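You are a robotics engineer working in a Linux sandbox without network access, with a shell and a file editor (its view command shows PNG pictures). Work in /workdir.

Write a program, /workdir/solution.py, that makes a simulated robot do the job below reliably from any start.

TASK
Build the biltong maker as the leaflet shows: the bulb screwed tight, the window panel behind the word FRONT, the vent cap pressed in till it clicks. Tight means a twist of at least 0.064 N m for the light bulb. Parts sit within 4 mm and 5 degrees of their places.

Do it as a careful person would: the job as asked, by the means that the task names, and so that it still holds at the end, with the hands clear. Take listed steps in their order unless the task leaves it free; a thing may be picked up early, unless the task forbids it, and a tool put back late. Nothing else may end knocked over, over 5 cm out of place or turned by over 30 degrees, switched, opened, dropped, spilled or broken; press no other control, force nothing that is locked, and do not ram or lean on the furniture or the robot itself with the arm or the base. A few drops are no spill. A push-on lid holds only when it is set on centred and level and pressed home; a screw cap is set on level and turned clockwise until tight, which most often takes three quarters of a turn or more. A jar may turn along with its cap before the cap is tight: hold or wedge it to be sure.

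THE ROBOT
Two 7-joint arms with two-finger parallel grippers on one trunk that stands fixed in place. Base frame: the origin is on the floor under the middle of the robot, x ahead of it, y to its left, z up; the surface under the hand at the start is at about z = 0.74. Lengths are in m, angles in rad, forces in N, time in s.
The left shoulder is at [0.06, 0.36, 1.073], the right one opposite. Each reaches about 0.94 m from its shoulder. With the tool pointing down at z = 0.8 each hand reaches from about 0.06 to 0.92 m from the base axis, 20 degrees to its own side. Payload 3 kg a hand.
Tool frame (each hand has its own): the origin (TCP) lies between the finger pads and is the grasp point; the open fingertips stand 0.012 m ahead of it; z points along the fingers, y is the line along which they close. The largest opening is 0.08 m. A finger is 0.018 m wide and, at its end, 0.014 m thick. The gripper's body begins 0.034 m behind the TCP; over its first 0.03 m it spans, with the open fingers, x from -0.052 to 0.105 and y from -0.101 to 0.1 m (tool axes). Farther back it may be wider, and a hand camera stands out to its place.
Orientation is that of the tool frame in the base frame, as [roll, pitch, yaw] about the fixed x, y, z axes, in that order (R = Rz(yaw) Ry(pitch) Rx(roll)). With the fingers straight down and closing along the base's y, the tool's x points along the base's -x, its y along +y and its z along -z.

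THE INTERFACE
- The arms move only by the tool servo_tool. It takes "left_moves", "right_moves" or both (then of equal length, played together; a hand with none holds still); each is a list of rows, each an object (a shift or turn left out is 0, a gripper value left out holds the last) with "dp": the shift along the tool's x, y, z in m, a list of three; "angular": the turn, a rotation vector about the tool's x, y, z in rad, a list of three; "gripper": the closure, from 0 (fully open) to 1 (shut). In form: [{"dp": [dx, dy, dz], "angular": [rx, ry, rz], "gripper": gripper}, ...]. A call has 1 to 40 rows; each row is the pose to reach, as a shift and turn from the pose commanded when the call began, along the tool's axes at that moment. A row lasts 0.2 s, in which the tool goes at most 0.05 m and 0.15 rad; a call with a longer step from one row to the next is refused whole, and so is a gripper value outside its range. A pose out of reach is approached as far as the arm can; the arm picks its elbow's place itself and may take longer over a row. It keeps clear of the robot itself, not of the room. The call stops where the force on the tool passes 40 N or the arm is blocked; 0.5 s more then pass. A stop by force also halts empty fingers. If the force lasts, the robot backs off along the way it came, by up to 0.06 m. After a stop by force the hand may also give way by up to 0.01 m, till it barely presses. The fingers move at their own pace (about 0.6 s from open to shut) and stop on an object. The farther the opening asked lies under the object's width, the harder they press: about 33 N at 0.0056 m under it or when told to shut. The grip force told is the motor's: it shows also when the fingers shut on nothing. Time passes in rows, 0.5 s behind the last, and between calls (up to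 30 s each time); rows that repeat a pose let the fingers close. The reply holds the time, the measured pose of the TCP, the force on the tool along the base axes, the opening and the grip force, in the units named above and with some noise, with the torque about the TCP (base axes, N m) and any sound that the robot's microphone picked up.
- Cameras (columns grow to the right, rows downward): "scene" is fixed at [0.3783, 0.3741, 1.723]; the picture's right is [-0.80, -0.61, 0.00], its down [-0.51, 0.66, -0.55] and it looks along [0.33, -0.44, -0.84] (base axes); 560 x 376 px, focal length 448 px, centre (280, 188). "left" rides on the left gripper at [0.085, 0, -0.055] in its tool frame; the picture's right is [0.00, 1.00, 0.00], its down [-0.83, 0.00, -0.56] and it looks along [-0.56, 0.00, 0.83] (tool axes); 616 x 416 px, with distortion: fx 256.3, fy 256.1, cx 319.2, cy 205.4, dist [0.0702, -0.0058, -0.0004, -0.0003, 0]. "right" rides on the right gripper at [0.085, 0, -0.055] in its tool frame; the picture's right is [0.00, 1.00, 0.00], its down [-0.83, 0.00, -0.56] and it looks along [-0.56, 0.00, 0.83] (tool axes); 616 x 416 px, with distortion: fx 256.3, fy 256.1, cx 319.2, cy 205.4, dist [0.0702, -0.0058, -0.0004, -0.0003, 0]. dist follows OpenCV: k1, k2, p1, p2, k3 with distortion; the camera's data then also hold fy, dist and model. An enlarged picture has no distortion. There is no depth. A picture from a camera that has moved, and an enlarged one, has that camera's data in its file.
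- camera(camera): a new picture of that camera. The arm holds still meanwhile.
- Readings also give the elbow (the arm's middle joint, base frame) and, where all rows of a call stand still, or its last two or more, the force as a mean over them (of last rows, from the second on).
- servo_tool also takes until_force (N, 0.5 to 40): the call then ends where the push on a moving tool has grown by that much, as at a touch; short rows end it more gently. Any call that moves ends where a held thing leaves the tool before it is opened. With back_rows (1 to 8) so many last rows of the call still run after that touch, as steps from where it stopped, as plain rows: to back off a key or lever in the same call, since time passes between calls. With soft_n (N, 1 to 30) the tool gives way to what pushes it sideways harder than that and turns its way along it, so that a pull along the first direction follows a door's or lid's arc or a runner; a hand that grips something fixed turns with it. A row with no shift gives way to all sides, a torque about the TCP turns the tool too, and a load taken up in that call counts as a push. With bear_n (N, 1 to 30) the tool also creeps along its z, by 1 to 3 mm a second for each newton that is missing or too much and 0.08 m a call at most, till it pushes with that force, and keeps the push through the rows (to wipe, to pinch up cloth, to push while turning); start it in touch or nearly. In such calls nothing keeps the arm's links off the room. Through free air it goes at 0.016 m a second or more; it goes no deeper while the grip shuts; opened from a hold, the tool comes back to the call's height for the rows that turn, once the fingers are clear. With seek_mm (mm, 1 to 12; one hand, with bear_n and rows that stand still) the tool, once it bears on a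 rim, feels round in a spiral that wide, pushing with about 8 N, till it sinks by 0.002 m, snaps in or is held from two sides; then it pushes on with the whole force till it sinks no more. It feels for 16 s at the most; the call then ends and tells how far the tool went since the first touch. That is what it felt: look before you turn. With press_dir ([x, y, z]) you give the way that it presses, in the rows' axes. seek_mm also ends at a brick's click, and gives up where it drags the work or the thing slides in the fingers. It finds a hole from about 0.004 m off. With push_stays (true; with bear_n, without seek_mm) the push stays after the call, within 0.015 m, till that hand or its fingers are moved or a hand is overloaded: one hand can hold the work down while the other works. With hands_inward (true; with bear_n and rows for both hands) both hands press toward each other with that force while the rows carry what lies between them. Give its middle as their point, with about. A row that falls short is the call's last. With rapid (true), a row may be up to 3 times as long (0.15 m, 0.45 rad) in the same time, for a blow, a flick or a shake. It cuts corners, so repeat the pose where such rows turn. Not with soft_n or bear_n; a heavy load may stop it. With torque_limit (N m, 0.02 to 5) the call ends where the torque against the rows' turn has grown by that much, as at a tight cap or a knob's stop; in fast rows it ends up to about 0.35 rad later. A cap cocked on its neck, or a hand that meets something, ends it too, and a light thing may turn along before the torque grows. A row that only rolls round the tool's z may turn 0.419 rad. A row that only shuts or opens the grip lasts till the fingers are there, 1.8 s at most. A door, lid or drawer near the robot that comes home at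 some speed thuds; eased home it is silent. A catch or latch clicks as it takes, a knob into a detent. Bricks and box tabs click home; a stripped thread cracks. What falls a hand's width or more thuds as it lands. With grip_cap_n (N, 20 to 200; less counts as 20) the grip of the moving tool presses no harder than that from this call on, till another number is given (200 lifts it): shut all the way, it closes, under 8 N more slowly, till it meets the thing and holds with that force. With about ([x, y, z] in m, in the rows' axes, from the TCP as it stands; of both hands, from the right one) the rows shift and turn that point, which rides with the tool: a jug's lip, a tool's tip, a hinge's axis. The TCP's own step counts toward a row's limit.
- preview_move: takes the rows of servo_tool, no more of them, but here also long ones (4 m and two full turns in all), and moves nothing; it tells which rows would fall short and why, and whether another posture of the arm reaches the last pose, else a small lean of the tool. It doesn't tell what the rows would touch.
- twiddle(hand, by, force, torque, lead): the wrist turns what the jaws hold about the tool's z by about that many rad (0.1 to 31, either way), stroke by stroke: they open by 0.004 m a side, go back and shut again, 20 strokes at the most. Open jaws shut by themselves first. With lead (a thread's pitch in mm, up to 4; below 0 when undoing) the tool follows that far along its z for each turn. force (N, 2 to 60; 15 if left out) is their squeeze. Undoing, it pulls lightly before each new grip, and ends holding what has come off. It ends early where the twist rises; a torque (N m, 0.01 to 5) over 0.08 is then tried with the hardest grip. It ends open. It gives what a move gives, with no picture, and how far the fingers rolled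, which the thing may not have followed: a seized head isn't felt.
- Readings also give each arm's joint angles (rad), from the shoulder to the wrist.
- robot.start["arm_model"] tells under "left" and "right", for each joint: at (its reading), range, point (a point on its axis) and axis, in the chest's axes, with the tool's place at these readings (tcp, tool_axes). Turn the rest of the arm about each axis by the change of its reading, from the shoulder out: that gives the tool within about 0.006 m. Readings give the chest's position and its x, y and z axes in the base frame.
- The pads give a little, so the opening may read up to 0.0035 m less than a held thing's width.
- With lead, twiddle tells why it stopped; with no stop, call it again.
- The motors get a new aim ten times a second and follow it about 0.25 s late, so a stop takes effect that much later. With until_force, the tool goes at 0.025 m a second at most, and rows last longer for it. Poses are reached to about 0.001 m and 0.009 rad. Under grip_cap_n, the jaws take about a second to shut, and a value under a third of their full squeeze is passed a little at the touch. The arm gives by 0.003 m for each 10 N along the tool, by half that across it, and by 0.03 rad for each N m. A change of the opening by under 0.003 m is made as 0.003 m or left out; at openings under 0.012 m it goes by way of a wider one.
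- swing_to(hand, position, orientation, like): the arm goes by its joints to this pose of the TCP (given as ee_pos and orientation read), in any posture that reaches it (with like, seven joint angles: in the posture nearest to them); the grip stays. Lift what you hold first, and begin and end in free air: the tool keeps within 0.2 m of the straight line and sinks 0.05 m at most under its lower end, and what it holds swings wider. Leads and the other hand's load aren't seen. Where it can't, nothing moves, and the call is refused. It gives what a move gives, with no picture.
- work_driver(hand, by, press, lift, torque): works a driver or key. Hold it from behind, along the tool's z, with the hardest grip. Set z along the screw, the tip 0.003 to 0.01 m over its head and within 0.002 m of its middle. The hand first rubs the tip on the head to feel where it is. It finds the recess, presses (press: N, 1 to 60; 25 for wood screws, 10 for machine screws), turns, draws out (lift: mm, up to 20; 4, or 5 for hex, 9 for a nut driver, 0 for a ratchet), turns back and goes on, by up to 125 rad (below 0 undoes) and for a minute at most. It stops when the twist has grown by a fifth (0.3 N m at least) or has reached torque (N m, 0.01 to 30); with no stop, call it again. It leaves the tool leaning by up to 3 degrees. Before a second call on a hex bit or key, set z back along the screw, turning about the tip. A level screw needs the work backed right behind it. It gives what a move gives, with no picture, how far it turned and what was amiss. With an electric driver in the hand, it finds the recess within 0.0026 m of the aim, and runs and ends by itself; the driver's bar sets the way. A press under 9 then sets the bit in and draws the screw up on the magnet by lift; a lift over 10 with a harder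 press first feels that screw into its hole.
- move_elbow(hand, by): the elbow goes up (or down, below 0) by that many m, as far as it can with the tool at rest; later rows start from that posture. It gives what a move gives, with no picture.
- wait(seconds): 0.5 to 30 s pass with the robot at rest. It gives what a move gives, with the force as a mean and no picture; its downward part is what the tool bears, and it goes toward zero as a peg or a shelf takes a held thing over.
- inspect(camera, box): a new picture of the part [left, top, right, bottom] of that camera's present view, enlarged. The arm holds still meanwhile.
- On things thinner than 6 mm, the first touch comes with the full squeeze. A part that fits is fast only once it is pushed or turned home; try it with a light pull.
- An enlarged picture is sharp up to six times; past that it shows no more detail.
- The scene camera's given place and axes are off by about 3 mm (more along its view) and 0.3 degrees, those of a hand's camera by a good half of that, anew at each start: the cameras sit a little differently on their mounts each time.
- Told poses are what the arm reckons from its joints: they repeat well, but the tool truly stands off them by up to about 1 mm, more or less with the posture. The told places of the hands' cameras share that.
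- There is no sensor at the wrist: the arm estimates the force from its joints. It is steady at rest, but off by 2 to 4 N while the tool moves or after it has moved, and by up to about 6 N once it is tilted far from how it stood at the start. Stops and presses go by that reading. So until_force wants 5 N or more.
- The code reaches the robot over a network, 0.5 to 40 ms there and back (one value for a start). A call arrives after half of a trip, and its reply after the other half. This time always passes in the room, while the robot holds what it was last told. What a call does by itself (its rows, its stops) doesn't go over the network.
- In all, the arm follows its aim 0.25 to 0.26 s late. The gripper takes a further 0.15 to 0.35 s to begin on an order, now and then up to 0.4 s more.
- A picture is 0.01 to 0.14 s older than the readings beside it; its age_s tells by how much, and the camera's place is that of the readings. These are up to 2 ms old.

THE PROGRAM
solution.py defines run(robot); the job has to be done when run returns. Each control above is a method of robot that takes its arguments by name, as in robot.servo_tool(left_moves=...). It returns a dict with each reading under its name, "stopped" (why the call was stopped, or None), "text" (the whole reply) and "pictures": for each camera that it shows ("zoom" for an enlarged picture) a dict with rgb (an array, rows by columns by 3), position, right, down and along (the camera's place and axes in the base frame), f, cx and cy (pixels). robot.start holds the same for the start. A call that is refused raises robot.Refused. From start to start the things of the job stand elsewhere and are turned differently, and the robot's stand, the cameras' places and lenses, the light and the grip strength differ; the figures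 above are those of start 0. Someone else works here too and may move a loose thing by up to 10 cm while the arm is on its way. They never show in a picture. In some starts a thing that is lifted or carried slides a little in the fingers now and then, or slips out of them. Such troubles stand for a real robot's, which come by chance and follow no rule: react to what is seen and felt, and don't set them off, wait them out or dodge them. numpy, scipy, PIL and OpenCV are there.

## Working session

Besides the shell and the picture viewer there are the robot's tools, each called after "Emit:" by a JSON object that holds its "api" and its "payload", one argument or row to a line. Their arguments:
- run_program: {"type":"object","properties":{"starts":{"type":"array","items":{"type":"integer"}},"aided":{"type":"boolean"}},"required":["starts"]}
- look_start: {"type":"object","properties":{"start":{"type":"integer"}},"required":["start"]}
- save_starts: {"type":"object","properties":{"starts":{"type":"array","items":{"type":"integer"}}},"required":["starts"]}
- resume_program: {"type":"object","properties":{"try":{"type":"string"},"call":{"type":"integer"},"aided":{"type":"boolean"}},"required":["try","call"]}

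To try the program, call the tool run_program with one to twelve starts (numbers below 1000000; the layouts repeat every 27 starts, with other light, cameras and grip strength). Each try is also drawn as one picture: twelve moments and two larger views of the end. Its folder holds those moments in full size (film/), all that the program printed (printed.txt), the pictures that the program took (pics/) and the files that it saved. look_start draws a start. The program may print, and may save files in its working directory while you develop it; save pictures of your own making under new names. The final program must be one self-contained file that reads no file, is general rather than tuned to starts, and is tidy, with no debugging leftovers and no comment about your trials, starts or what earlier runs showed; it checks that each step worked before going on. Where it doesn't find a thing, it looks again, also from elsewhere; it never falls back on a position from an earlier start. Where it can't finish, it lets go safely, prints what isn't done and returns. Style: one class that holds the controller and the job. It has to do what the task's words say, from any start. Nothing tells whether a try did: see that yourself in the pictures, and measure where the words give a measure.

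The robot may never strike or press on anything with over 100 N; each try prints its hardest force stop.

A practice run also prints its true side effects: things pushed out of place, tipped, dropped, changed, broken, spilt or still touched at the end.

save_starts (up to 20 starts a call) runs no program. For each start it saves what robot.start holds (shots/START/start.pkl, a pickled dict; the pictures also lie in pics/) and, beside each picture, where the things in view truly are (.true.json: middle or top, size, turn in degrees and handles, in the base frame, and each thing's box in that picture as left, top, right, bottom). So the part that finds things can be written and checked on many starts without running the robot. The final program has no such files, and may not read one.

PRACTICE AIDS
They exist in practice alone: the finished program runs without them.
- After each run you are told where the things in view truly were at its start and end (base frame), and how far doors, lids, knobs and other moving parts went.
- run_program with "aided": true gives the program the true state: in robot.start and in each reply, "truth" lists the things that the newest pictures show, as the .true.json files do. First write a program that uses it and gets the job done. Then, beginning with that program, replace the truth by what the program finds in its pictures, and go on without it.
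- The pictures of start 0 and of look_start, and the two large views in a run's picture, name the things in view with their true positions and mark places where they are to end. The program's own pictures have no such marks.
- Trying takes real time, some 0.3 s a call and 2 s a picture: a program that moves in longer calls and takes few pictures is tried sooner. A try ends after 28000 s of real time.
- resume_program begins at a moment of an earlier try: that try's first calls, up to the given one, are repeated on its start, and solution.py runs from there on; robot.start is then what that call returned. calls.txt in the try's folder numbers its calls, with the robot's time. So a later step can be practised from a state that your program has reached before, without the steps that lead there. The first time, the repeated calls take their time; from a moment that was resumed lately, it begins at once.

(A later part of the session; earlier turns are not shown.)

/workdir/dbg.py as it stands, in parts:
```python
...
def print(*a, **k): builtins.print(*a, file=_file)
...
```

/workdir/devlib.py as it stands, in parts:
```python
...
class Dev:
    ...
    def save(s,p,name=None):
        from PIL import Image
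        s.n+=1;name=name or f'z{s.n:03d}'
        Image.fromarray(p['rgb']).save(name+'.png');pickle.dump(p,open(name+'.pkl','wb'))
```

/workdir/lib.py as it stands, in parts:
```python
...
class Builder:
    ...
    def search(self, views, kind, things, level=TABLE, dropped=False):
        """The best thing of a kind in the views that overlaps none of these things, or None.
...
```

Emit:
{"api": "run_program", "payload": {
  "starts": [148,121,139,141,150,151],
  "aided": true
}}

```text
start 148: the program ran to its end; ended at 932 s after 337 calls; force stops 0; side effects: none; picture: runs/049_start148/film.png
truly, at the start (base frame, m): back panel middle [0.831, 0.287, 0.866], turned -12.0 degrees; window panel middle [0.81, 0.185, 0.866], turned -12.0 degrees; gauze panel middle [0.822, 0.242, 0.865], turned -12.0 degrees; gauze panel middle [0.801, 0.14, 0.865], turned -12.0 degrees; drip pan middle [0.58, -0.377, 0.749], turned -95.0 degrees; hanging rod middle [0.549, -0.052, 0.76], turned -99.0 degrees; hanging rod middle [0.584, -0.057, 0.76], turned -99.0 degrees; hanging rod middle [0.619, -0.062, 0.76], turned -99.0 degrees; vented lid middle [0.801, -0.385, 0.758], turned -117.0 degrees; light bulb middle [0.551, 0.147, 0.78], turned -99.0 degrees; vent cap middle [0.585, -0.223, 0.752], turned -106.0 degrees; bulb stand middle [0.551, 0.147, 0.752], turned -99.0 degrees; panel holder middle [0.815, 0.207, 0.758], turned -102.0 degrees; rod rest middle [0.583, -0.057, 0.75], turned -99.0 degrees; grooved base middle [0.745, -0.07, 0.804], turned -90.0 degrees
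truly, at the end (base frame, m): back panel middle [0.812, -0.069, 0.869], turned -90.0 degrees; window panel middle [0.677, -0.07, 0.869], turned -90.0 degrees; gauze panel middle [0.744, 0.035, 0.87], turned 180.0 degrees; gauze panel middle [0.744, -0.172, 0.869], turned 0.0 degrees; drip pan middle [0.745, -0.069, 0.867], turned -90.0 degrees; hanging rod middle [0.778, -0.069, 0.971], turned -90.0 degrees; hanging rod middle [0.709, -0.067, 0.971], turned 90.0 degrees; hanging rod middle [0.743, -0.065, 0.971], turned -90.0 degrees; vented lid middle [0.801, -0.385, 0.758], turned -117.0 degrees; light bulb middle [0.745, -0.069, 0.815], turned -96.0 degrees; vent cap middle [0.585, -0.223, 0.752], turned -106.0 degrees
PUSH [290] rod at [-0.127  0.008  0.02 ] rest [-0.161  0.013  0.   ]
   pushed to [-0.157  0.012  0.02 ]
TROUBLE [298] there is no way to get the rod to its place

start 121: the program ran to its end; ended at 702 s after 284 calls; force stops 0; side effects: none; picture: runs/049_start121/film.png
truly, at the start (base frame, m): back panel middle [0.831, 0.286, 0.866], turned -12.0 degrees; window panel middle [0.81, 0.185, 0.866], turned -12.0 degrees; gauze panel middle [0.822, 0.241, 0.865], turned -12.0 degrees; gauze panel middle [0.801, 0.139, 0.865], turned -12.0 degrees; drip pan middle [0.58, -0.377, 0.749], turned -95.0 degrees; hanging rod middle [0.549, -0.052, 0.76], turned -99.0 degrees; hanging rod middle [0.584, -0.057, 0.76], turned -99.0 degrees; hanging rod middle [0.619, -0.063, 0.76], turned -99.0 degrees; vented lid middle [0.8, -0.386, 0.758], turned -117.0 degrees; light bulb middle [0.551, 0.147, 0.78], turned -99.0 degrees; vent cap middle [0.584, -0.223, 0.752], turned -106.0 degrees; bulb stand middle [0.551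, 0.147, 0.752], turned -99.0 degrees; rod rest middle [0.583, -0.057, 0.75], turned -99.0 degrees; panel holder middle [0.815, 0.207, 0.758], turned -102.0 degrees
truly, at the end (base frame, m): back panel middle [0.874, -0.042, 0.869], turned -63.0 degrees; window panel middle [0.757, -0.101, 0.87], turned -63.0 degrees; gauze panel middle [0.822, 0.241, 0.865], turned -12.0 degrees; gauze panel middle [0.724, 0.064, 0.858], turned -7.0 degrees; drip pan middle [0.88, -0.185, 0.817], turned -56.0 degrees; hanging rod middle [0.549, -0.052, 0.76], turned -99.0 degrees; hanging rod middle [0.584, -0.057, 0.76], turned -99.0 degrees; hanging rod middle [0.619, -0.063, 0.76], turned -99.0 degrees; vented lid middle [0.8, -0.386, 0.758], turned -117.0 degrees; light bulb middle [0.814, -0.073, 0.815], turned -71.0 degrees; vent cap middle [0.584, -0.223, 0.752], turned -106.0 degrees
TROUBLE [203] the gauze's seat is not where it should be
TROUBLE [218] the gauze's seat is not where it should be
TROUBLE [234] the gauze's seat is not where it should be
TROUBLE [249] the gauze's seat is not where it should be
TROUBLE [270] the gauze's seat is not where it should be
TROUBLE [276] the right elbow finds no clear way
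FAILED g0
failed: ['g0'] calls 282 t 700

start 139: the program ran to its end; ended at 889 s after 339 calls; force stops 0; side effects: none; picture: runs/049_start139/film.png
truly, at the start (base frame, m): back panel middle [0.615, 0.344, 0.866], turned 15.0 degrees; window panel middle [0.643, 0.243, 0.866], turned 15.0 degrees; gauze panel middle [0.628, 0.299, 0.865], turned 15.0 degrees; gauze panel middle [0.655, 0.199, 0.865], turned 15.0 degrees; drip pan middle [0.518, -0.372, 0.749], turned -84.0 degrees; hanging rod middle [0.48, -0.073, 0.76], turned -94.0 degrees; hanging rod middle [0.514, -0.076, 0.76], turned -94.0 degrees; hanging rod middle [0.59, -0.013, 0.746], turned -89.0 degrees; vented lid middle [0.722, -0.36, 0.758], turned 77.0 degrees; light bulb middle [0.525, 0.092, 0.78], turned -85.0 degrees; vent cap middle [0.493, -0.223, 0.752], turned -84.0 degrees; bulb stand middle [0.525, 0.092, 0.752], turned -85.0 degrees; panel holder middle [0.637, 0.265, 0.758], turned -75.0 degrees; rod rest middle [0.514, -0.076, 0.75], turned -94.0 degrees; grooved base middle [0.695, -0.07, 0.804], turned -90.0 degrees
truly, at the end (base frame, m): back panel middle [0.783, -0.07, 0.869], turned 90.0 degrees; window panel middle [0.647, -0.069, 0.869], turned -90.0 degrees; gauze panel middle [0.717, 0.033, 0.87], turned 180.0 degrees; gauze panel middle [0.715, -0.172, 0.87], turned -1.0 degrees; drip pan middle [0.715, -0.071, 0.867], turned 90.0 degrees; hanging rod middle [0.75, -0.071, 0.971], turned -91.0 degrees; hanging rod middle [0.681, -0.069, 0.971], turned -91.0 degrees; hanging rod middle [0.715, -0.068, 0.971], turned -91.0 degrees; vented lid middle [0.722, -0.36, 0.758], turned 77.0 degrees; light bulb middle [0.715, -0.07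, 0.815], turned -84.0 degrees; vent cap middle [0.493, -0.223, 0.752], turned -84.0 degrees
TROUBLE [302] there is no way to get the rod to its place

start 141: the program ran to its end; ended at 1089 s after 389 calls; force stops 0; side effects: none; picture: runs/049_start141/film.png
truly, at the start (base frame, m): back panel middle [0.796, 0.435, 0.866], turned 16.0 degrees; window panel middle [0.824, 0.335, 0.866], turned 16.0 degrees; gauze panel middle [0.808, 0.39, 0.865], turned 16.0 degrees; gauze panel middle [0.837, 0.29, 0.865], turned 16.0 degrees; drip pan middle [0.694, -0.316, 0.749], turned -106.0 degrees; hanging rod middle [0.597, 0.044, 0.76], turned -91.0 degrees; hanging rod middle [0.632, 0.044, 0.76], turned -91.0 degrees; hanging rod middle [0.667, 0.043, 0.76], turned -91.0 degrees; vented lid middle [0.893, -0.295, 0.758], turned 82.0 degrees; light bulb middle [0.612, 0.26, 0.78], turned -71.0 degrees; vent cap middle [0.649, -0.125, 0.752], turned -94.0 degrees
truly, at the end (base frame, m): back panel middle [0.837, 0.061, 0.869], turned -90.0 degrees; window panel middle [0.702, 0.06, 0.869], turned -90.0 degrees; gauze panel middle [0.769, 0.162, 0.87], turned -180.0 degrees; gauze panel middle [0.77, -0.042, 0.869], turned 0.0 degrees; drip pan middle [0.769, 0.062, 0.867], turned -90.0 degrees; hanging rod middle [0.804, 0.06, 0.971], turned -90.0 degrees; hanging rod middle [0.734, 0.06, 0.971], turned -90.0 degrees; hanging rod middle [0.668, 0.027, 0.76], turned -90.0 degrees; vented lid middle [0.893, -0.295, 0.758], turned 82.0 degrees; light bulb middle [0.769, 0.06, 0.815], turned -69.0 degrees; vent cap middle [0.649, -0.125, 0.752], turned -94.0 degrees
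TROUBLE [27] the holder is not where it was seen
PUSH [272] rod at [-0.139 -0.017  0.021] rest [-0.138 -0.017  0.001]
   pushed to [-0.14  -0.057  0.021]
TROUBLE [281] there is no way to get the rod to its place
TROUBLE [308] there is no way to get the rod to its place
PUSH [343] rod at [-0.102 -0.033  0.021] rest [-0.137 -0.033  0.001]
TROUBLE [343] the fingers can't get at the rod
PUSH [354] rod at [-0.103 -0.033  0.021] rest [-0.137 -0.033  0.001]
TROUBLE [354] the fingers can't get at the rod
PUSH [365] rod at [-0.103 -0.033  0.021] rest [-0.137 -0.033  0.001]
TROUBLE [365] the fingers can't get at the rod
PUSH [376] rod at [-0.103 -0.033  0.021] rest [-0.137 -0.033  0.001]
TROUBLE [376] the fingers can't get at the rod
PUSH [387] rod at [-0.103 -0.034  0.021] rest [-0.137 -0.033  0.001]
TROUBLE [387] the fingers can't get at the rod
FAILED r2

start 150: the program ran to its end; ended at 1124 s after 427 calls; force stops 0; side effects: none; picture: runs/049_start150/film.png
truly, at the start (base frame, m): back panel middle [0.785, 0.249, 0.866], turned 25.0 degrees; window panel middle [0.829, 0.155, 0.866], turned 25.0 degrees; gauze panel middle [0.805, 0.208, 0.865], turned 25.0 degrees; gauze panel middle [0.849, 0.114, 0.865], turned 25.0 degrees; drip pan middle [0.643, -0.44, 0.749], turned -84.0 degrees; hanging rod middle [0.594, -0.116, 0.76], turned -89.0 degrees; hanging rod middle [0.629, -0.116, 0.76], turned -89.0 degrees; hanging rod middle [0.664, -0.115, 0.76], turned -89.0 degrees; vented lid middle [0.814, -0.42, 0.758], turned -90.0 degrees; light bulb middle [0.617, 0.059, 0.78], turned -85.0 degrees; vent cap middle [0.62, -0.273, 0.752], turned 180.0 degrees; bulb stand middle [0.617, 0.059, 0.752], turned -85.0 degrees; rod rest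 middle [0.628, -0.116, 0.75], turned -89.0 degrees; panel holder middle [0.82, 0.176, 0.758], turned -65.0 degrees
truly, at the end (base frame, m): back panel middle [0.835, -0.145, 0.869], turned 90.0 degrees; window panel middle [0.696, -0.146, 0.87], turned -90.0 degrees; gauze panel middle [0.767, -0.043, 0.869], turned -180.0 degrees; gauze panel middle [0.767, -0.25, 0.87], turned 0.0 degrees; drip pan middle [0.767, -0.144, 0.867], turned -90.0 degrees; hanging rod middle [0.801, -0.144, 0.971], turned -90.0 degrees; hanging rod middle [0.628, -0.099, 0.76], turned -87.0 degrees; hanging rod middle [0.767, -0.147, 0.971], turned -90.0 degrees; vented lid middle [0.814, -0.42, 0.758], turned -90.0 degrees; light bulb middle [0.767, -0.145, 0.815], turned -84.0 degrees; vent cap middle [0.62, -0.273, 0.752], turned 180.0 degrees
TROUBLE [206] the gauze slid in the fingers
TROUBLE [336] there is no place to lay a rod aside
TROUBLE [347] there is no place to lay a rod aside
TROUBLE [358] there is no place to lay a rod aside
TROUBLE [369] there is no place to lay a rod aside
TROUBLE [380] there is no place to lay a rod aside
FAILED r1
PUSH [380] rod at [-0.105  0.03   0.02 ] rest [-0.139  0.03  -0.   ]
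   pushed to [-0.105  0.07   0.02 ]
TROUBLE [385] there is no way to get the rod to its place

start 151: the program ran to its end; ended at 947 s after 335 calls; force stops 0; side effects: none; picture: runs/049_start151/film.png
truly, at the start (base frame, m): back panel middle [0.774, 0.39, 0.866], turned -16.0 degrees; window panel middle [0.744, 0.29, 0.866], turned -16.0 degrees; gauze panel middle [0.761, 0.345, 0.865], turned -16.0 degrees; gauze panel middle [0.731, 0.246, 0.865], turned -16.0 degrees; drip pan middle [0.593, -0.365, 0.749], turned -79.0 degrees; hanging rod middle [0.535, -0.015, 0.76], turned -91.0 degrees; hanging rod middle [0.57, -0.016, 0.76], turned -91.0 degrees; hanging rod middle [0.605, -0.016, 0.76], turned -91.0 degrees; vented lid middle [0.798, -0.3, 0.758], turned -102.0 degrees; light bulb middle [0.541, 0.139, 0.78], turned -99.0 degrees; vent cap middle [0.599, -0.161, 0.752], turned -88.0 degrees; bulb stand middle [0.541, 0.139, 0.752], turned -99.0 degrees; panel holder middle [0.751, 0.312, 0.758], turned -106.0 degrees; rod rest middle [0.57, -0.016, 0.75], turned -91.0 degrees; grooved base middle [0.745, -0.02, 0.804], turned -90.0 degrees
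truly, at the end (base frame, m): back panel middle [0.811, -0.02, 0.869], turned -90.0 degrees; window panel middle [0.676, -0.021, 0.869], turned -90.0 degrees; gauze panel middle [0.744, 0.083, 0.87], turned 180.0 degrees; gauze panel middle [0.745, -0.122, 0.869], turned 0.0 degrees; drip pan middle [0.745, -0.021, 0.867], turned -89.0 degrees; hanging rod middle [0.779, -0.018, 0.971], turned -90.0 degrees; hanging rod middle [0.709, -0.019, 0.971], turned 90.0 degrees; hanging rod middle [0.744, -0.021, 0.971], turned -90.0 degrees; vented lid middle [0.798, -0.3, 0.758], turned -102.0 degrees; light bulb middle [0.744, -0.02, 0.815], turned -96.0 degrees; vent cap middle [0.599, -0.161, 0.752], turned -88.0 degrees
TROUBLE [240] the right hand finds no clear way
PUSH [290] rod at [-0.14   0.004  0.02 ] rest [-0.174  0.005  0.   ]
   pushed to [-0.16   0.004  0.02 ]
TROUBLE [296] there is no way to get the rod to its place
```

```bash
cd /workdir/runs/049_start121; awk '/==== window/{f=1} f' log.txt | grep -v "^  File\|^    [a-z]\|^$\|^      " | head -60 | cut -c1-230; sed -n '/\[1[6-9][0-9]\]/,$p' truth.txt | head -40
```

```text
==== window
PLAN gauze cost 1.81 left [-45, 6, 219, 0, 0, 45] -> right [45, 5, 214, 180, 0, 0] spin 0 cpu 3.3
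  [161] t=428 go left [  0.71   0.16   1.02 -11.53  -1.75  44.99] elbow y 0.28 sw 4 cpu 0.1
  [162] fit24 gauze [0.8011 0.1304 0.7483] ypr [-11.48   0.01  -1.77] q 0.53 moved [0.8 0.2 0.5]mm [-0.01 -0.    0.05]deg
  [166] fit25 gauze [0.7998 0.1311 0.7481] ypr [-11.47   0.01  -1.8 ] q 0.55 moved [-1.5  0.4 -0.2]mm [-0.04 -0.    0.01]deg
  [167] GRIP gauze w 0.0199 f 27.2
  [169] fit26 gauze [0.7995 0.1299 0.7884] ypr [-11.24   0.11  -2.2 ] q 0.67 moved [ 0.3 -0.8  0.2]mm [-0.22 -0.05  0.21]deg
  [175] t=455 go left [   0.56    0.04    1.07 -110.21    0.22   44.95] elbow y 0.28 sw 7 cpu 0.4
  [176] t=458 go right [ 0.53 -0.04  1.13 69.86  0.08  0.25] elbow y -0.31 sw 0 cpu 0.1
  [177] fit27 gauze [0.5413 0.0026 0.8493] ypr [-110.1     0.33    0.21] q 0.53 moved [-0.9  0.6 -0.2]mm [ 0.21  0.07 -0.04]deg
  [181] fit28 gauze [0.5417 0.0025 0.8494] ypr [-110.23    0.4     0.29] q 0.58 moved [-0.2  0.3  0.1]mm [ 0.08  0.07 -0.13]deg
  [182] GRIP gauze w 0.0199 f 26.7
  [185] t=474 go left [ 0.52  0.33  1.22  0.    0.   -0.  ] elbow y 0.39 sw -6 cpu 0.1
  [187] t=486 go right [  0.79  -0.24   1.01 179.04  -5.    -0.01] elbow y -0.31 sw -4 cpu 2.2
  [189] t=491 go left [  0.6    0.01   1.2  -60.     0.    17.  ] elbow y 0.30 sw 1 cpu 0.1
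  [191] t=494 go left [  0.49  -0.08   1.03 -30.     0.    41.  ] elbow y 0.29 sw 0 cpu 0.1
  [193] fit29 gauze [ 0.743  -0.2219  0.7949] ypr [-0.36 -0.03  5.25] q 0.19 moved [-0.9  0.4 -0.8]mm [0.23 0.31 0.53]deg
  [193] fit29 base [ 0.7459 -0.0697  0.7398] ypr [-0.39 -0.01 -0.  ] q 0.15 moved [1.9 0.5 0. ]mm [-0.    0.    0.57]deg
  [193] fit29 window [ 0.6781 -0.0698  0.7519] ypr [-90.29   0.     0.74] q 0.26 moved [1.3 1.6 0.6]mm [ 0.57 -0.14  0.55]deg
  [193] fit29 back [ 0.8138 -0.0693  0.7518] ypr [-90.39  -0.02   0.03] q 0.33 moved [-2.7  1.8  0.5]mm [-0.26  0.12  0.59]deg
  [193] fit30 gauze [ 0.634  -0.2297  0.8412] ypr [ 2.24 30.19  4.63] q 0.61 moved [-0.2 -0.1 -0.2]mm [-0.04 -0.03 -0.03]deg
  [193] fit30 base [ 0.7495 -0.0684  0.7398] ypr [ 1.54 -0.01 -0.  ] q 0.24 moved [ 3.6  1.3 -0. ]mm [-0.    0.    1.93]deg
  [193] fit30 window [ 0.6818 -0.071   0.7518] ypr [-88.3   -0.     0.86] q 0.35 moved [ 1.2  3.7 -0.1]mm [0.12 0.02 1.99]deg
  [193] fit30 back [ 0.8171 -0.0675  0.7517] ypr [-88.43  -0.02   0.12] q 0.51 moved [-1.9  3.3 -0.1]mm [0.1  0.   1.96]deg
  [193] SIGHT gauze ok q 0.61 slid [-7.   0.1  6.2]mm [ -1.21 -30.62  -0.51]deg
PLAN gauze cost 0.48 right [48, 5, 223, 180, -1, -31] spin 0 cpu 0.3
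  [195] t=501 go left [ 0.52  0.33  1.22  0.    0.   -0.  ] elbow y 0.41 sw -7 cpu 0.1
  [197] t=506 go right [  0.79  -0.24   1.02 178.86  -6.28 -30.61] elbow y -0.31 sw -4 cpu 0.2
  [199] t=512 go left [  0.69  -0.02   1.17 -75.     0.    32.  ] elbow y 0.26 sw 6 cpu 0.1
  [201] t=514 go left [  0.5    0.     1.13 -45.     0.    29.  ] elbow y 0.35 sw -2 cpu 0.0
  [203] fit31 gauze [ 0.7442 -0.2256  0.7952] ypr [-0.87 -0.48  4.52] q 0.53 moved [ 0.4 -2.  -0.2]mm [-0.46  0.02  0.16]deg
  [203] fit31 base [ 0.75   -0.0657  0.7398] ypr [ 1.62 -0.01 -0.  ] q 0.08 moved [0.6 2.6 0. ]mm [-0.    0.    0.08]deg
  [203] fit31 window [ 0.6823 -0.067   0.7518] ypr [-88.42  -0.     1.12] q 0.19 moved [-4.   0.6  0. ]mm [ 0.26  0.   -0.12]deg
  [203] fit31 back [ 0.8178 -0.0628  0.7519] ypr [-88.41  -0.01  -1.66] q 0.14 moved [-4.6  0.8  0.2]mm [-1.78  0.01  0.02]deg
TROUBLE [203] the gauze's seat is not where it should be
    ~~~~~~~~~~~~^^^^^^^^^^^^^^^^^^^^^^^^^^^^^^^^^^^^^^^^^^^^^^^^^^^^^^^^^^^^
    ~~~~~~~~~~^^^^^^^^^^^^^^^^^^^^^^^^^^^
  [204] t=519 go left [ 0.6   0.27  1.23  0.    0.   -8.  ] elbow y 0.34 sw 1 cpu 0.1
  [207] t=524 go left [  0.48  -0.08   1.04 -30.     0.    41.  ] elbow y 0.29 sw 0 cpu 0.1
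  [209] t=526 go left [  0.48  -0.08   1.04 -30.     0.    41.  ] elbow y 0.29 sw -0 cpu 0.0
  [210] fit32 gauze [ 0.7447 -0.2258  0.795 ] ypr [-1.01 -0.53  4.42] q 0.59 moved [-0.3 -0.1 -0.2]mm [ 0.01  0.04 -0.08]deg
  [210] follow_up False base [ 0.75   -0.0657  0.7398] ypr [ 1.62 -0.01 -0.  ] q 0.08 moved [0. 0. 0.]mm [-0.  0.  0.]deg
  [210] follow_up False lid [ 0.8025 -0.3863  0.7399] ypr [-26.63  -0.    -0.  ] q 0.68 moved [-0. -0.  0.]mm [0. 0. 0.]deg
  [210] follow_up True gauze [0.8209 0.2322 0.7477] ypr [-11.49   0.01  -2.  ] q 0.56 moved [-0.3  0.2  0. ]mm [-0.14  0.   -0.01]deg
PLAN gauze cost 0.00 right [48, 6, 223, 180, -2, -31] spin 0 cpu 0.3
  [211] t=534 go left [ 0.52  0.33  1.22  0.    0.   -0.  ] elbow y 0.41 sw -9 cpu 0.1
  [212] t=535 go right [  0.8   -0.23   1.02 181.36  -6.74 -30.67] elbow y -0.31 sw -3 cpu 0.0
  [214] t=541 go left [  0.7   -0.02   1.17 -75.     0.    32.  ] elbow y 0.25 sw 7 cpu 0.1
  [216] t=543 go left [  0.52   0.01   1.13 -45.     0.    29.  ] elbow y 0.35 sw -2 cpu 0.1
  [218] fit33 gauze [ 0.7531 -0.2229  0.7961] ypr [1.93 0.   3.81] q 0.50 moved [-1.7 -5.1  0.2]mm [-1.32  0.21  0.28]deg
  [218] fit33 base [ 0.7538 -0.065   0.7398] ypr [ 1.85 -0.01 -0.  ] q 0.07 moved [3.7 0.6 0. ]mm [-0.    0.    0.23]deg
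  [218] fit33 window [ 0.6861 -0.0673  0.7518] ypr [-88.16   0.    -0.66] q 0.14 moved [ 0.4  3.8 -0.1]mm [-1.78  0.    0.26]deg
  [218] fit33 back [ 0.8215 -0.0609  0.7519] ypr [-88.16  -0.01  -3.99] q 0.15 moved [-1.8  3.8  0.1]mm [-2.34 -0.01  0.25]deg
TROUBLE [218] the gauze's seat is not where it should be
    ~~~~~~~~~~~~^^^^^^^^^^^^^^^^^^^^^^^^^^^^^^^^^^^^^^^^^^^^^^^^^^^^^^^^^^^^
    ~~~~~~~~~~^^^^^^^^^^^^^^^^^^^^^^^^^^^
  [219] t=548 go left [ 0.6   0.27  1.23  0.    0.   -8.  ] elbow y 0.34 sw 2 cpu 0.1
  [222] t=552 go left [  0.49  -0.08   1.04 -30.     0.    41.  ] elbow y 0.29 sw 0 cpu 0.1
  [224] t=554 go left [  0.49  -0.08   1.04 -30.     0.    41.  ] elbow y 0.29 sw 0 cpu 0.0
  [225] fit34 gauze [ 0.7554 -0.2241  0.7958] ypr [ 1.99 -0.31  3.39] q 0.60 moved [ 1.6 -1.7 -0.5]mm [-0.51 -0.19  0.01]deg
[169] gauze panel [0.8, 0.139, 0.906] yaw -12.0 tilt 2
[177] gauze panel [0.546, 0.0, 0.967] yaw -110.0 tilt 0
[190] back panel [0.817, -0.07, 0.869] yaw -88.0 tilt 0
[190] window panel [0.681, -0.074, 0.87] yaw -88.0 tilt 1
[190] gauze panel [0.693, -0.232, 0.943] yaw 2.0 tilt 31
[190] drip pan [0.752, -0.138, 0.868] yaw -79.0 tilt 9
[190] light bulb [0.75, -0.072, 0.815] yaw -96.0 tilt 0
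[190] grooved base [0.75, -0.072, 0.804] yaw -88.0 tilt 0
[200] back panel [0.858, -0.055, 0.869] yaw -71.0 tilt 0
[200] window panel [0.73, -0.1, 0.87] yaw -71.0 tilt 1
[200] gauze panel [0.742, -0.229, 0.913] yaw -1.0 tilt 5
[200] drip pan [0.817, -0.142, 0.869] yaw -62.0 tilt 20
[200] light bulb [0.795, -0.078, 0.815] yaw -79.0 tilt 0
[200] grooved base [0.795, -0.078, 0.804] yaw -71.0 tilt 0
[215] back panel [0.864, -0.053, 0.869] yaw -68.0 tilt 0
[215] window panel [0.738, -0.104, 0.87] yaw -68.0 tilt 1
[215] gauze panel [0.754, -0.226, 0.913] yaw 2.0 tilt 4
[215] drip pan [0.828, -0.142, 0.869] yaw -59.0 tilt 21
[215] light bulb [0.802, -0.078, 0.815] yaw -76.0 tilt 0
[215] grooved base [0.802, -0.078, 0.804] yaw -68.0 tilt 0
[231] back panel [0.867, -0.051, 0.869] yaw -67.0 tilt 0
[231] window panel [0.743, -0.105, 0.87] yaw -67.0 tilt 0
[231] gauze panel [0.759, -0.225, 0.914] yaw 2.0 tilt 4
[231] drip pan [0.833, -0.141, 0.869] yaw -58.0 tilt 21
[231] light bulb [0.805, -0.078, 0.815] yaw -75.0 tilt 0
[231] grooved base [0.805, -0.078, 0.804] yaw -67.0 tilt 0
[246] gauze panel [0.761, -0.224, 0.914] yaw 3.0 tilt 4
[258] back panel [0.87, -0.049, 0.869] yaw -65.0 tilt 0
[258] window panel [0.747, -0.106, 0.87] yaw -66.0 tilt 0
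[258] gauze panel [0.764, -0.223, 0.915] yaw 3.0 tilt 5
[258] drip pan [0.837, -0.14, 0.869] yaw -57.0 tilt 21
[258] light bulb [0.809, -0.078, 0.815] yaw -74.0 tilt 0
[258] grooved base [0.809, -0.078, 0.804] yaw -65.0 tilt 0
[267] back panel [0.874, -0.042, 0.869] yaw -63.0 tilt 0
[267] window panel [0.757, -0.101, 0.87] yaw -63.0 tilt 2
[267] gauze panel [0.768, -0.217, 0.909] yaw 1.0 tilt 7
[267] drip pan [0.88, -0.185, 0.817] yaw -56.0 tilt 43
[267] light bulb [0.814, -0.073, 0.815] yaw -71.0 tilt 0
[267] grooved base [0.814, -0.073, 0.804] yaw -63.0 tilt 0
[267] leaflet [1.062, -0.299, 0.873] yaw -87.0 tilt 0
```

View /workdir/runs/049_start121/film.png

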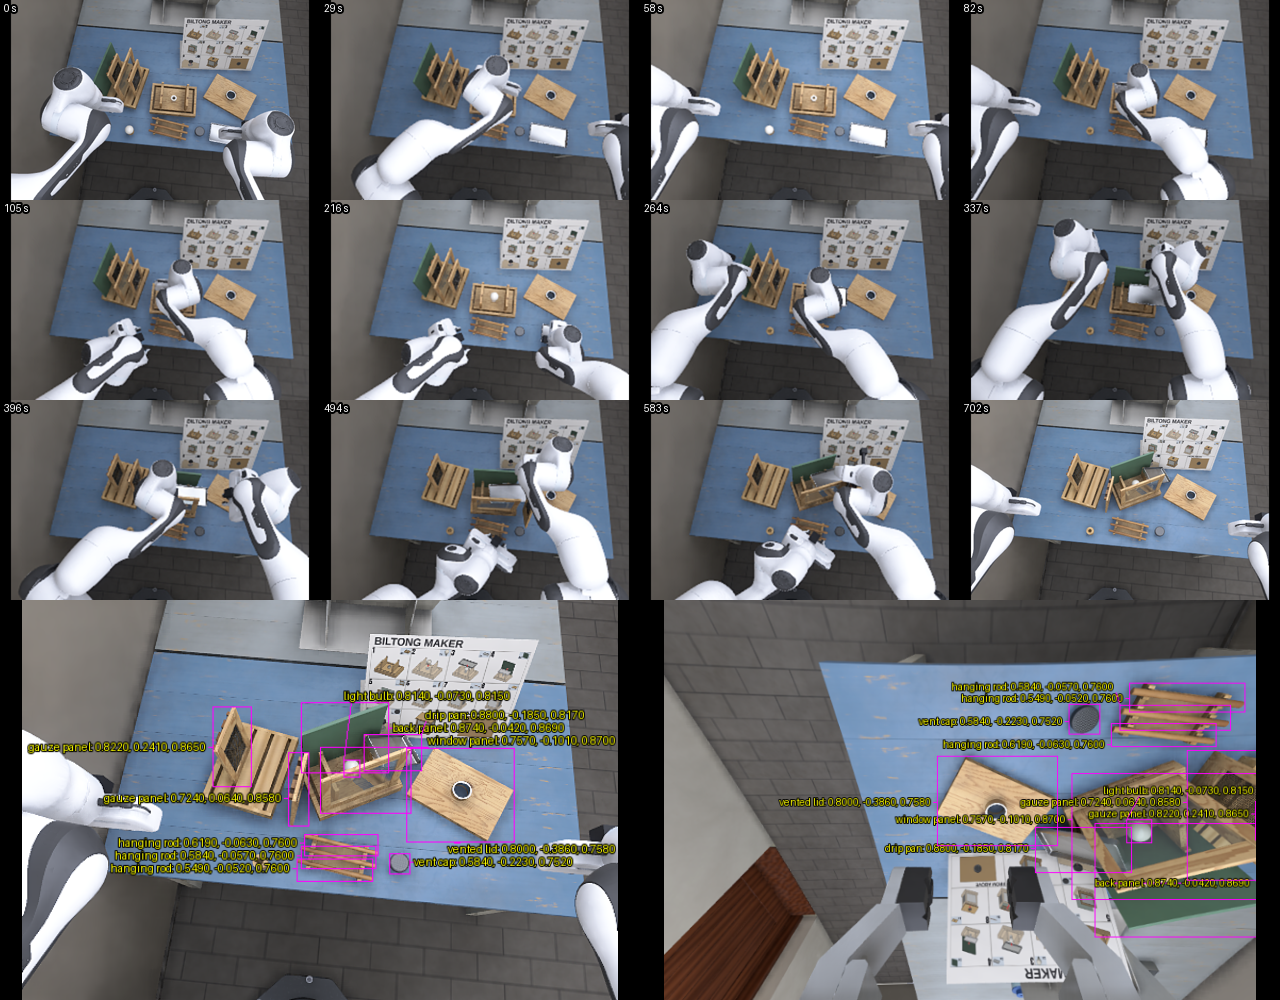

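```bash
cd /workdir/runs/049_start121; grep -n "drip pan" truth.txt | head -12; awk '/==== back/{f=1} /==== window/{f=0} f' log.txt | cut -c1-200 | tail -22; sed -n 176,194p calls.txt | tr '\n' ';'; ls pics | grep png | tr '\n' ' ' | cut -c400-1000; ls film
```

```text
5:[4] drip pan [0.58, -0.377, 0.749] yaw -95.0 tilt 0
21:[63] drip pan [0.579, -0.436, 0.749] yaw -95.0 tilt 0
22:[67] drip pan [0.579, -0.44, 0.749] yaw -95.0 tilt 0
23:[75] drip pan [0.742, -0.136, 0.901] yaw -91.0 tilt 0
24:[85] drip pan [0.743, -0.135, 0.867] yaw -91.0 tilt 0
37:[190] drip pan [0.752, -0.138, 0.868] yaw -79.0 tilt 9
43:[200] drip pan [0.817, -0.142, 0.869] yaw -62.0 tilt 20
49:[215] drip pan [0.828, -0.142, 0.869] yaw -59.0 tilt 21
55:[231] drip pan [0.833, -0.141, 0.869] yaw -58.0 tilt 21
62:[258] drip pan [0.837, -0.14, 0.869] yaw -57.0 tilt 21
68:[267] drip pan [0.88, -0.185, 0.817] yaw -56.0 tilt 43
==== back
PLAN window cost 0.13 left [-35, 0, 215, 0, 0, 0] spin 180 cpu 1.1
  [128] t=355 go left [  0.78   0.2    1.03 -11.48  -1.74  -0.01] elbow y 0.27 sw 12 cpu 0.1
  [129] fit19 window [0.8107 0.1812 0.7474] ypr [-11.55   0.    -1.74] q 0.52 moved [ 0.2  0.4 -0.1]mm [ 0.01 -0.01 -0.06]deg
  [133] fit20 window [0.8109 0.1812 0.7475] ypr [-11.53  -0.01  -1.74] q 0.59 moved [0.3 0.1 0.1]mm [-0.01 -0.01  0.01]deg
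  [134] GRIP window w 0.0091 f 27.0
  [136] fit21 window [0.8102 0.183  0.7862] ypr [-11.21   0.18  -1.85] q 0.54 moved [-0.1 -0.6  0. ]mm [-0.16 -0.05 -0.01]deg
  [138] t=373 go right [ 0.52 -0.45  1.2   0.    0.   -0.  ] elbow y -0.41 sw 10 cpu 0.1
  [140] t=380 go left [  0.65  -0.03   1.11 -90.91   0.16  -0.05] elbow y 0.22 sw 4 cpu 0.3
  [142] t=388 go right [ 0.53 -0.21  1.06 45.    0.   29.  ] elbow y -0.43 sw 12 cpu 0.1
  [146] t=393 go right [ 0.67 -0.27  1.06 90.    0.   29.  ] elbow y -0.34 sw -3 cpu 0.1
  [148] fit22 window [ 0.6728 -0.0666  0.7931] ypr [-91.06   0.34   0.28] q 0.59 moved [-2.   1.2 -0.9]mm [0.23 0.22 0.03]deg
  [148] fit22 base [ 0.7441 -0.0701  0.7398] ypr [-0.95 -0.01 -0.  ] q 0.64 moved [0.2 0.4 0. ]mm [ 0.   -0.   -0.03]deg
  [148] SIGHT window ok q 0.59 slid [1.2 0.3 0.8]mm [-0.23  0.22 -0.03]deg
   [154] servo_tool left: STOP=stopped in row 15 (left hand): the force on the tool changed by as much as  F=[1.1, 1.3, -1.9] w=0.0091 []
  [154] insert -> True [-0.1  1.  -0.3]mm [ 0.25  0.05 -0.06]deg
  [159] fit23 window [ 0.6766 -0.0686  0.7513] ypr [-90.84   0.14   0.17] q 0.61 moved [-0.3  1.  -0.3]mm [ 0.   -0.02  0.16]deg
  [159] fit23 base [ 0.744  -0.0702  0.7398] ypr [-0.96 -0.01 -0.  ] q 0.59 moved [-0.1 -0.1  0. ]mm [ 0.    0.   -0.02]deg
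CONFIRM window True [-0.5  0.3 -0.5]mm [0.17 0.14 0.12]deg q 0.61
==== s10 call 159 t=419
176 457.8 s servo_tool;177 457.9 s inspect;178 459.3 s servo_tool;179 461.3 s servo_tool;180 463.7 s servo_tool;181 463.7 s inspect;182 465.5 s servo_tool;183 466.8 s servo_tool;184 469.0 s servo_tool;185 474.5 s servo_tool;186 482.9 s servo_tool;187 485.5 s servo_tool;188 486.9 s servo_tool;189 490.6 s servo_tool;190 490.7 s inspect;191 493.9 s servo_tool;192 493.9 s inspect;193 494.0 s inspect;194 497.9 s swing_to;m.png 113_zoom.png 116_zoom.png 125_zoom.png 129_zoom.png 139_zoom.png 141_zoom.png 142_zoom.png 151_zoom.png 152_zoom.png 155_zoom.png 159_zoom.png 162_zoom.png 170_zoom.png 174_zoom.png 175_zoom.png 187_zoom.png 188_zoom.png 191_zoom.png 195_zoom.png 198_zoom.png 207_zoom.png 211_zoom.png 221_zoom.png 224_zoom.png 225_zoom.png 232_zoom.png 234_zoom.png 235_zoom.png 237_zoom.png 238_zoom.png 241_zoom.png 243_zoom.png 248_zoom.png 250_zoom.png 251_zoom.png 253_zoom.png 254_zoom.png 257_zoom.png 259_zoom.png 265_zoom.png 267_zoom.png 268_zoom.png 270_zoom.png 271_zoom.png 273_zoom.png 276_zoom.p
00_0s.png
01_29s.png
02_58s.png
03_82s.png
04_105s.png
05_216s.png
06_264s.png
07_337s.png
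08_396s.png
09_494s.png
10_583s.png
11_702s.png
```

```bash
cd /workdir/runs/049_start121; awk '/==== tight/{f=1} /==== pan/{f=0} f' log.txt | cut -c1-200; python3 - <<'E'
from PIL import Image
import glob
fs=sorted(glob.glob('fits/*.jpg'))
print(len(fs))
E
grep -n "fit.* pan" log.txt | cut -c1-60
```

```text
==== tight
PLAN pan cost 0.00 right [-50, 0, 18, 90, 0, 0] spin 0 cpu 0.1
  [62] t=212 go right [ 0.53 -0.37  0.83 84.58 -0.    0.  ] elbow y -0.38 sw 4 cpu 0.1
  [63] fit8 pan [ 0.5853 -0.3753  0.7399] ypr [-5.12  0.    0.  ] q 0.37 moved [ 5.6 -4.5 -0.1]mm [0.  0.  0.3]deg
  [67] fit9 pan [ 0.5854 -0.3753  0.7399] ypr [-4.77  0.    0.  ] q 0.40 moved [ 0. -0. -0.]mm [-0.    0.    0.35]deg
  [68] GRIP pan w 0.0024 f 26.8
   [71] servo_tool WIDTH right 0.0024 -> 0.0028
  [71] t=230 go right [ 0.69 -0.07  0.91 89.12 -0.01 -0.  ] elbow y -0.30 sw 13 cpu 0.3
  [74] t=235 go left [  0.57   0.1    1.01 -45.     0.    41.  ] elbow y 0.31 sw -0 cpu 0.0
  [76] t=238 go left [  0.74   0.15   1.06 -90.     0.    29.  ] elbow y 0.31 sw 1 cpu 0.1
  [78] fit10 pan [ 0.7438 -0.0715  0.8924] ypr [-1.36  0.56  0.24] q 0.35 moved [-1.1 -0.8 -0.7]mm [ 0.12  0.58 -0.26]deg
  [78] fit10 base [ 0.7437 -0.07    0.7398] ypr [-0.91 -0.01 -0.  ] q 0.76 moved [-0.  0.  0.]mm [-0.   -0.   -0.03]deg
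  [78] SIGHT pan ok q 0.35 slid [0.6 0.9 0.2]mm [-0.58 -0.12  0.26]deg
  [82] insert -> True [-0.  -0.5 -0.1]mm [-0.33 -0.3  -0.17]deg
  [86] fit11 pan [ 0.7433 -0.0697  0.8558] ypr [-0.88 -0.35 -0.08] q 0.36 moved [-0.4  0.7 -2. ]mm [ 0.25 -0.04  0.19]deg
  [86] fit11 base [ 0.7436 -0.0703  0.7398] ypr [-0.92 -0.01 -0.  ] q 0.80 moved [-0.1 -0.3  0. ]mm [-0.    0.   -0.01]deg
CONFIRM pan True [-0.3  0.6 -2. ]mm [-0.08 -0.35  0.04]deg q 0.36
==== s8 call 86 t=252
41
58:  [63] fit8 pan [ 0.5853 -0.3753  0.7399] ypr [-5.12  0. 
59:  [67] fit9 pan [ 0.5854 -0.3753  0.7399] ypr [-4.77  0. 
65:  [78] fit10 pan [ 0.7438 -0.0715  0.8924] ypr [-1.36  0.
69:  [86] fit11 pan [ 0.7433 -0.0697  0.8558] ypr [-0.88 -0.
```

```bash
cd /workdir/runs/049_start121; python3 - <<'E'
from PIL import Image
ims=[Image.open(f'fits/{n:03d}.jpg') for n in (8,9,10,11)]
W=1850;o=Image.new('RGB',(W,417*3))
o.paste(ims[0],(0,0));o.paste(ims[1],(620,0));o.paste(ims[2],(0,417));o.paste(ims[3],(0,834));o.resize((1480,1000)).save('/workdir/w/a.png')
E
cd /workdir; for f in runs/04[1239]*/log.txt; do echo -n "$(basename $(dirname $f)) "; grep -E "fit[0-9]+ pan" $f | sed 's/.* q \([0-9.]*\) .*/\1/' | tr '\n' ' '; echo; done | column -c 200
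```

```text
bash: column: command not found
```

View /workdir/w/a.png

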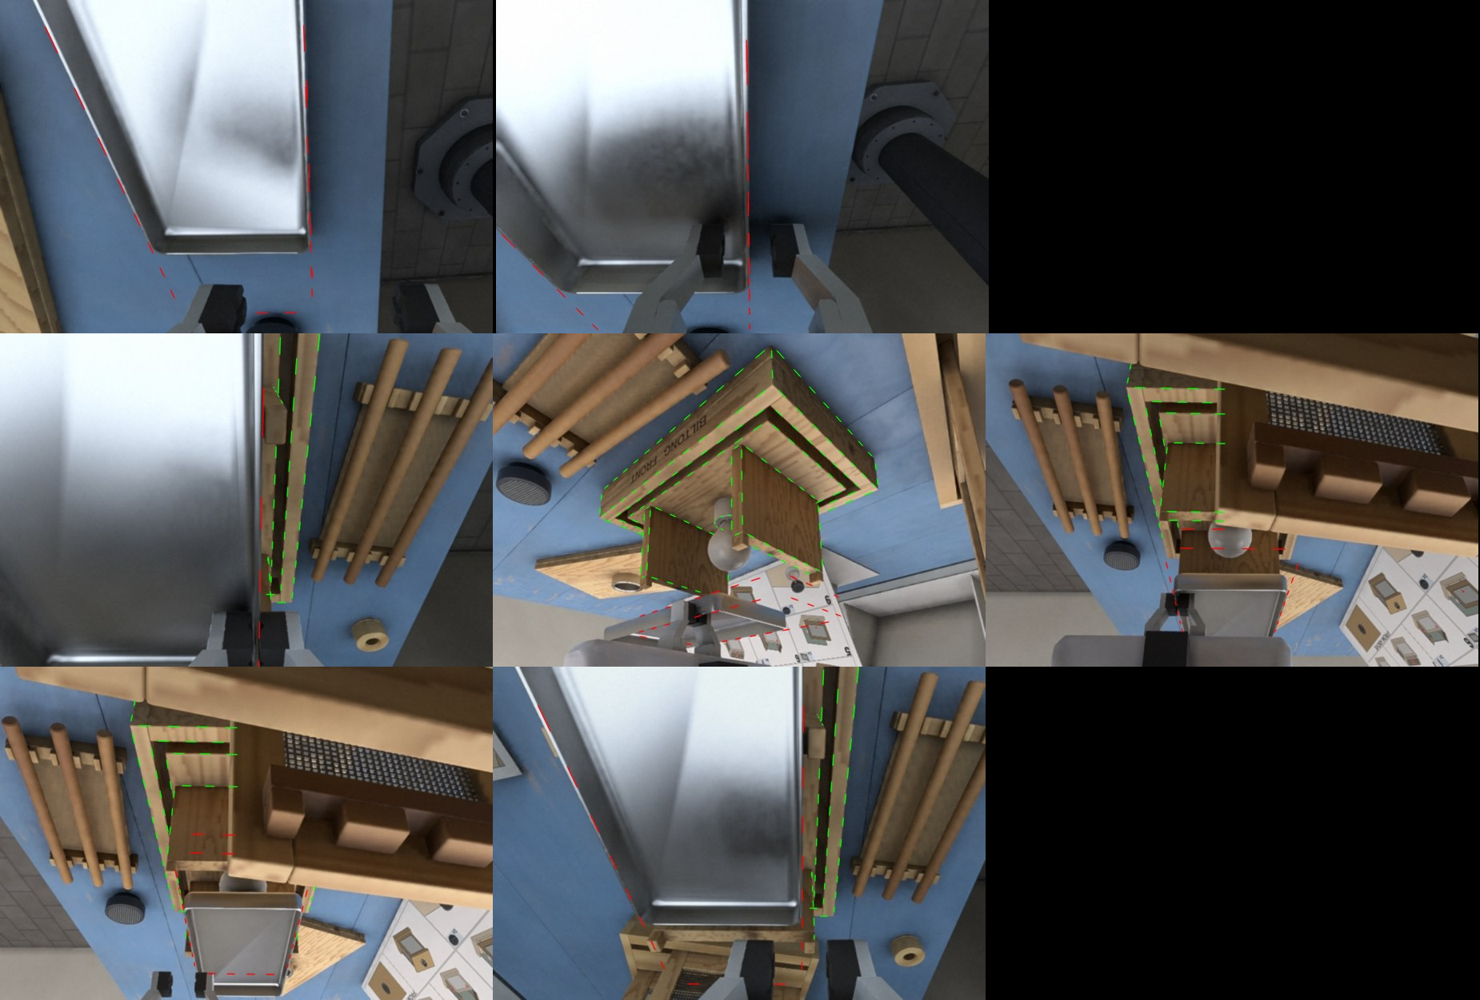

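```bash
cd /workdir; for f in runs/04[1239]*/log.txt; do echo -n "$(basename $(dirname $f) | sed s/_start/:/) "; grep -E "fit[0-9]+ pan" $f | sed 's/.* q \([0-9.]*\) .*/\1/' | tr '\n' ' '; echo -n "| "; done; echo; echo; grep -h "^truly\|drip" /dev/null; python3 - <<'E'
import glob,re,collections,numpy as np
Q=collections.defaultdict(list)
for f in glob.glob('/workdir/runs/04[1239]*/log.txt'):
    L=open(f).read().split('\n')
    for i,l in enumerate(L):
        m=re.search(r'GRIP (\w+)',l)
        if m:
            fs=[x for x in L[max(0,i-4):i] if re.search(r'fit\d+ '+m[1],x)][-2:]
            if len(fs)==2:
                for k,x in enumerate(fs): Q[m[1],k].append(float(re.search(r' q ([\d.]+)',x)[1]))
        m=re.search(r'CONFIRM (\w+) True.* q ([\d.]+)',l)
        if m: Q[m[1],2].append(float(m[2]))
for k in sorted(Q): print(k,len(Q[k]),np.round(np.percentile(Q[k],[0,3,10,50,90]),2))
E
```

```text
041:100 0.61 0.49 0.42 0.53 0.45 | 041:101 0.70 0.57 0.47 0.58 0.63 | 041:102 0.60 0.54 0.52 0.52 0.34 0.57 0.59 | 041:103 0.52 0.61 0.51 0.54 0.56 | 041:104 0.68 0.56 0.56 0.47 | 041:105 0.62 0.65 0.54 0.62 | 041:87 0.68 0.40 0.52 0.53 0.64 | 041:90 0.75 0.55 0.55 0.61 | 041:91 0.60 0.54 0.60 0.50 0.56 0.64 0.60 | 041:94 0.63 0.55 0.50 0.49 | 041:95 0.75 0.57 0.59 0.55 | 041:96 0.66 0.55 0.58 0.58 | 042:106 0.67 0.60 0.56 0.61 | 042:107 0.63 0.52 0.57 0.59 | 042:108 0.65 0.58 0.49 0.58 0.63 | 042:109 0.60 0.55 0.61 0.70 | 042:110 0.61 0.57 0.59 0.55 | 042:111 0.58 0.54 0.50 0.51 0.57 | 042:112 0.61 0.58 0.25 0.50 0.67 | 042:113 0.65 0.61 0.51 0.54 | 042:114 0.68 0.49 0.42 0.45 0.56 | 042:115 0.62 0.67 0.56 0.57 | 042:116 0.67 0.65 0.55 0.55 | 042:117 0.61 0.59 0.50 0.54 | 043:108 0.63 0.62 0.49 0.59 | 043:110 0.63 0.67 0.58 0.62 | 043:118 0.56 0.55 0.53 0.53 0.65 | 043:119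 0.61 0.55 0.54 0.59 | 043:120 0.64 0.60 0.51 0.58 0.55 | 043:121 0.58 0.58 0.62 0.58 | 043:122 0.71 0.62 0.45 0.47 0.55 | 043:123 0.61 0.57 0.55 0.53 0.63 | 043:124 0.65 0.55 0.56 0.62 | 043:125 0.52 0.60 0.59 0.62 | 043:126 0.50 0.50 0.57 0.62 | 043:127 0.63 0.52 0.48 0.55 0.59 | 049:121 0.37 0.40 0.35 0.36 | 049:139 0.59 0.56 0.54 0.55 0.60 | 049:141 0.68 0.54 0.55 0.61 | 049:148 0.56 0.60 0.57 0.53 | 049:150 0.69 0.58 0.53 0.50 | 049:151 0.69 0.58 0.55 0.58 0.53 | 

('back', 0) 54 [0.38 0.43 0.47 0.53 0.66]
('back', 1) 54 [0.55 0.58 0.6  0.68 0.76]
('back', 2) 42 [0.44 0.46 0.49 0.59 0.67]
('base', 0) 16 [0.66 0.66 0.67 0.72 0.76]
('base', 1) 16 [0.64 0.64 0.66 0.71 0.74]
('bulb', 0) 42 [0.4  0.46 0.5  0.55 0.59]
('bulb', 1) 42 [0.49 0.51 0.53 0.58 0.61]
('bulb', 2) 84 [0.46 0.48 0.5  0.56 0.64]
('cap', 0) 35 [0.38 0.38 0.41 0.46 0.51]
('cap', 1) 35 [0.41 0.42 0.44 0.48 0.53]
('cap', 2) 34 [0.39 0.45 0.47 0.52 0.56]
('gauze', 0) 113 [0.4  0.41 0.45 0.55 0.68]
('gauze', 1) 113 [0.43 0.45 0.48 0.56 0.64]
('gauze', 2) 80 [0.4  0.43 0.47 0.59 0.69]
('lid', 0) 38 [0.56 0.56 0.65 0.73 0.78]
('lid', 1) 38 [0.5  0.52 0.6  0.68 0.72]
('lid', 2) 35 [0.47 0.5  0.53 0.57 0.61]
('pan', 0) 43 [0.37 0.51 0.56 0.63 0.69]
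('pan', 1) 43 [0.4  0.42 0.5  0.57 0.62]
('pan', 2) 42 [0.36 0.45 0.5  0.59 0.63]
('rod', 0) 171 [0.29 0.37 0.42 0.56 0.64]
('rod', 1) 171 [0.46 0.53 0.55 0.62 0.67]
('rod', 2) 118 [0.48 0.54 0.57 0.64 0.72]
('window', 0) 41 [0.45 0.49 0.49 0.53 0.57]
('window', 1) 41 [0.55 0.56 0.59 0.67 0.72]
('window', 2) 41 [0.44 0.44 0.51 0.57 0.63]
```

```bash
cd /workdir; for f in runs/0[34]*/log.txt; do grep -H -E "TROUBLE.*(not where it was seen|didn't get round)" $f | head -3 | sed 's/runs.//; s/.log.txt:TROUBLE//' | while read l; do n=$(echo "$l" | sed 's/.*\[\([0-9]*\)\].*/\1/'); m=$(awk -v p="TROUBLE \\\\[$n\\\\]" '$0~p{f=1;next} f&&/PLAN|TROUBLE|====/{exit} f&&/follow_up True/' $f | grep -v "window\|gauze\|back" | sed 's/.*True \([a-z]*\).*moved \(.*\)mm.* \([-0-9.]*\) *\]deg/\1 \2 \3/' | tr -s ' ' | tr '\n' ';'); echo "$l :: $m" | sed 's/is not where it was seen/NW/; s/the fingers didn.t get round/NR/'; done; done | cut -c1-150
```

```text
031_start58 [73] NR the rod :: holder [-0.1 -0.1 0.1] -0.02;rod [-71.9 -63.2 14.3] -4.25;
032_start73 [303] the cap NW :: cap [-16.2 -49.3 0. ] -0.01;
034_start78 [79] NR the pan :: pan [-67.1 50. 0.1] 0.84;
034_start84 [74] the pan NW :: pan [-18.8 -90.5 0. ] -1.11;
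037_start86 [266] NR the rod :: rod [728.3 6.8 232.6] -87.64;
037_start88 [386] NR the rod :: rod [ 108.3 -321.4 -200.7] -5.18;
037_start88 [405] NR the rod :: rod [-128.9 310.6 204.6] 5.24;
037_start88 [424] NR the rod :: rod [ 7.1 3.2 -0. ] 0.06;
037_start90 [193] NR the back :: holder [ 0.2 0. -0. ] -0.;
037_start90 [214] NR the back :: holder [ 0.4 -0. -0. ] -0.05;
037_start90 [236] NR the back :: holder [-0.4 -0.2 0. ] 0.01;
037_start91 [236] NR the back :: holder [0.8 0.4 0.1] 0.16;
037_start91 [258] NR the back :: 
037_start92 [249] the rod NW :: rod [ 80.5 -998.9 -0. ] -73.79;rod [897.6 102.2 0. ] 89.44;
037_start92 [338] NR the rod :: rod [-147.5 -359.2 -233.8] -53.37;
037_start92 [477] the cap NW :: cap [-0.2 0.5 -0.1] 0.;
037_start93 [89] the bulb NW :: pan [-0.2 -0.8 0. ] -0.02;
038_start87 [165] NR the back :: holder [ 0. 0.1 -0. ] -0.02;
038_start94 [121] NR the back :: 
038_start94 [141] NR the back :: 
038_start94 [164] NR the back :: 
038_start95 [122] NR the back :: 
038_start95 [140] NR the back :: 
038_start95 [158] NR the back :: 
038_start96 [184] NR the back :: 
038_start96 [207] NR the back :: 
038_start96 [226] NR the back :: rod [ 1.5 0.4 -0. ] -0.11;
038_start99 [123] NR the back :: 
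038_start99 [146] NR the back :: 
038_start99 [187] the window NW :: 
041_start102 [238] NR the gauze :: 
042_start107 [273] NR the rod :: rod [ 114.6 -488.9 -14. ] 88.65;rod [510.3 59.4 14. ] -89.29;
042_start110 [168] NR the window :: 
042_start114 [378] the cap NW :: cap [ 52.6 -38.1 -0. ] 0.;
043_start127 [238] NR the rod :: rod [-42. 27.4 -0. ] 8.94;
049_start141 [27] the holder NW :: 
```

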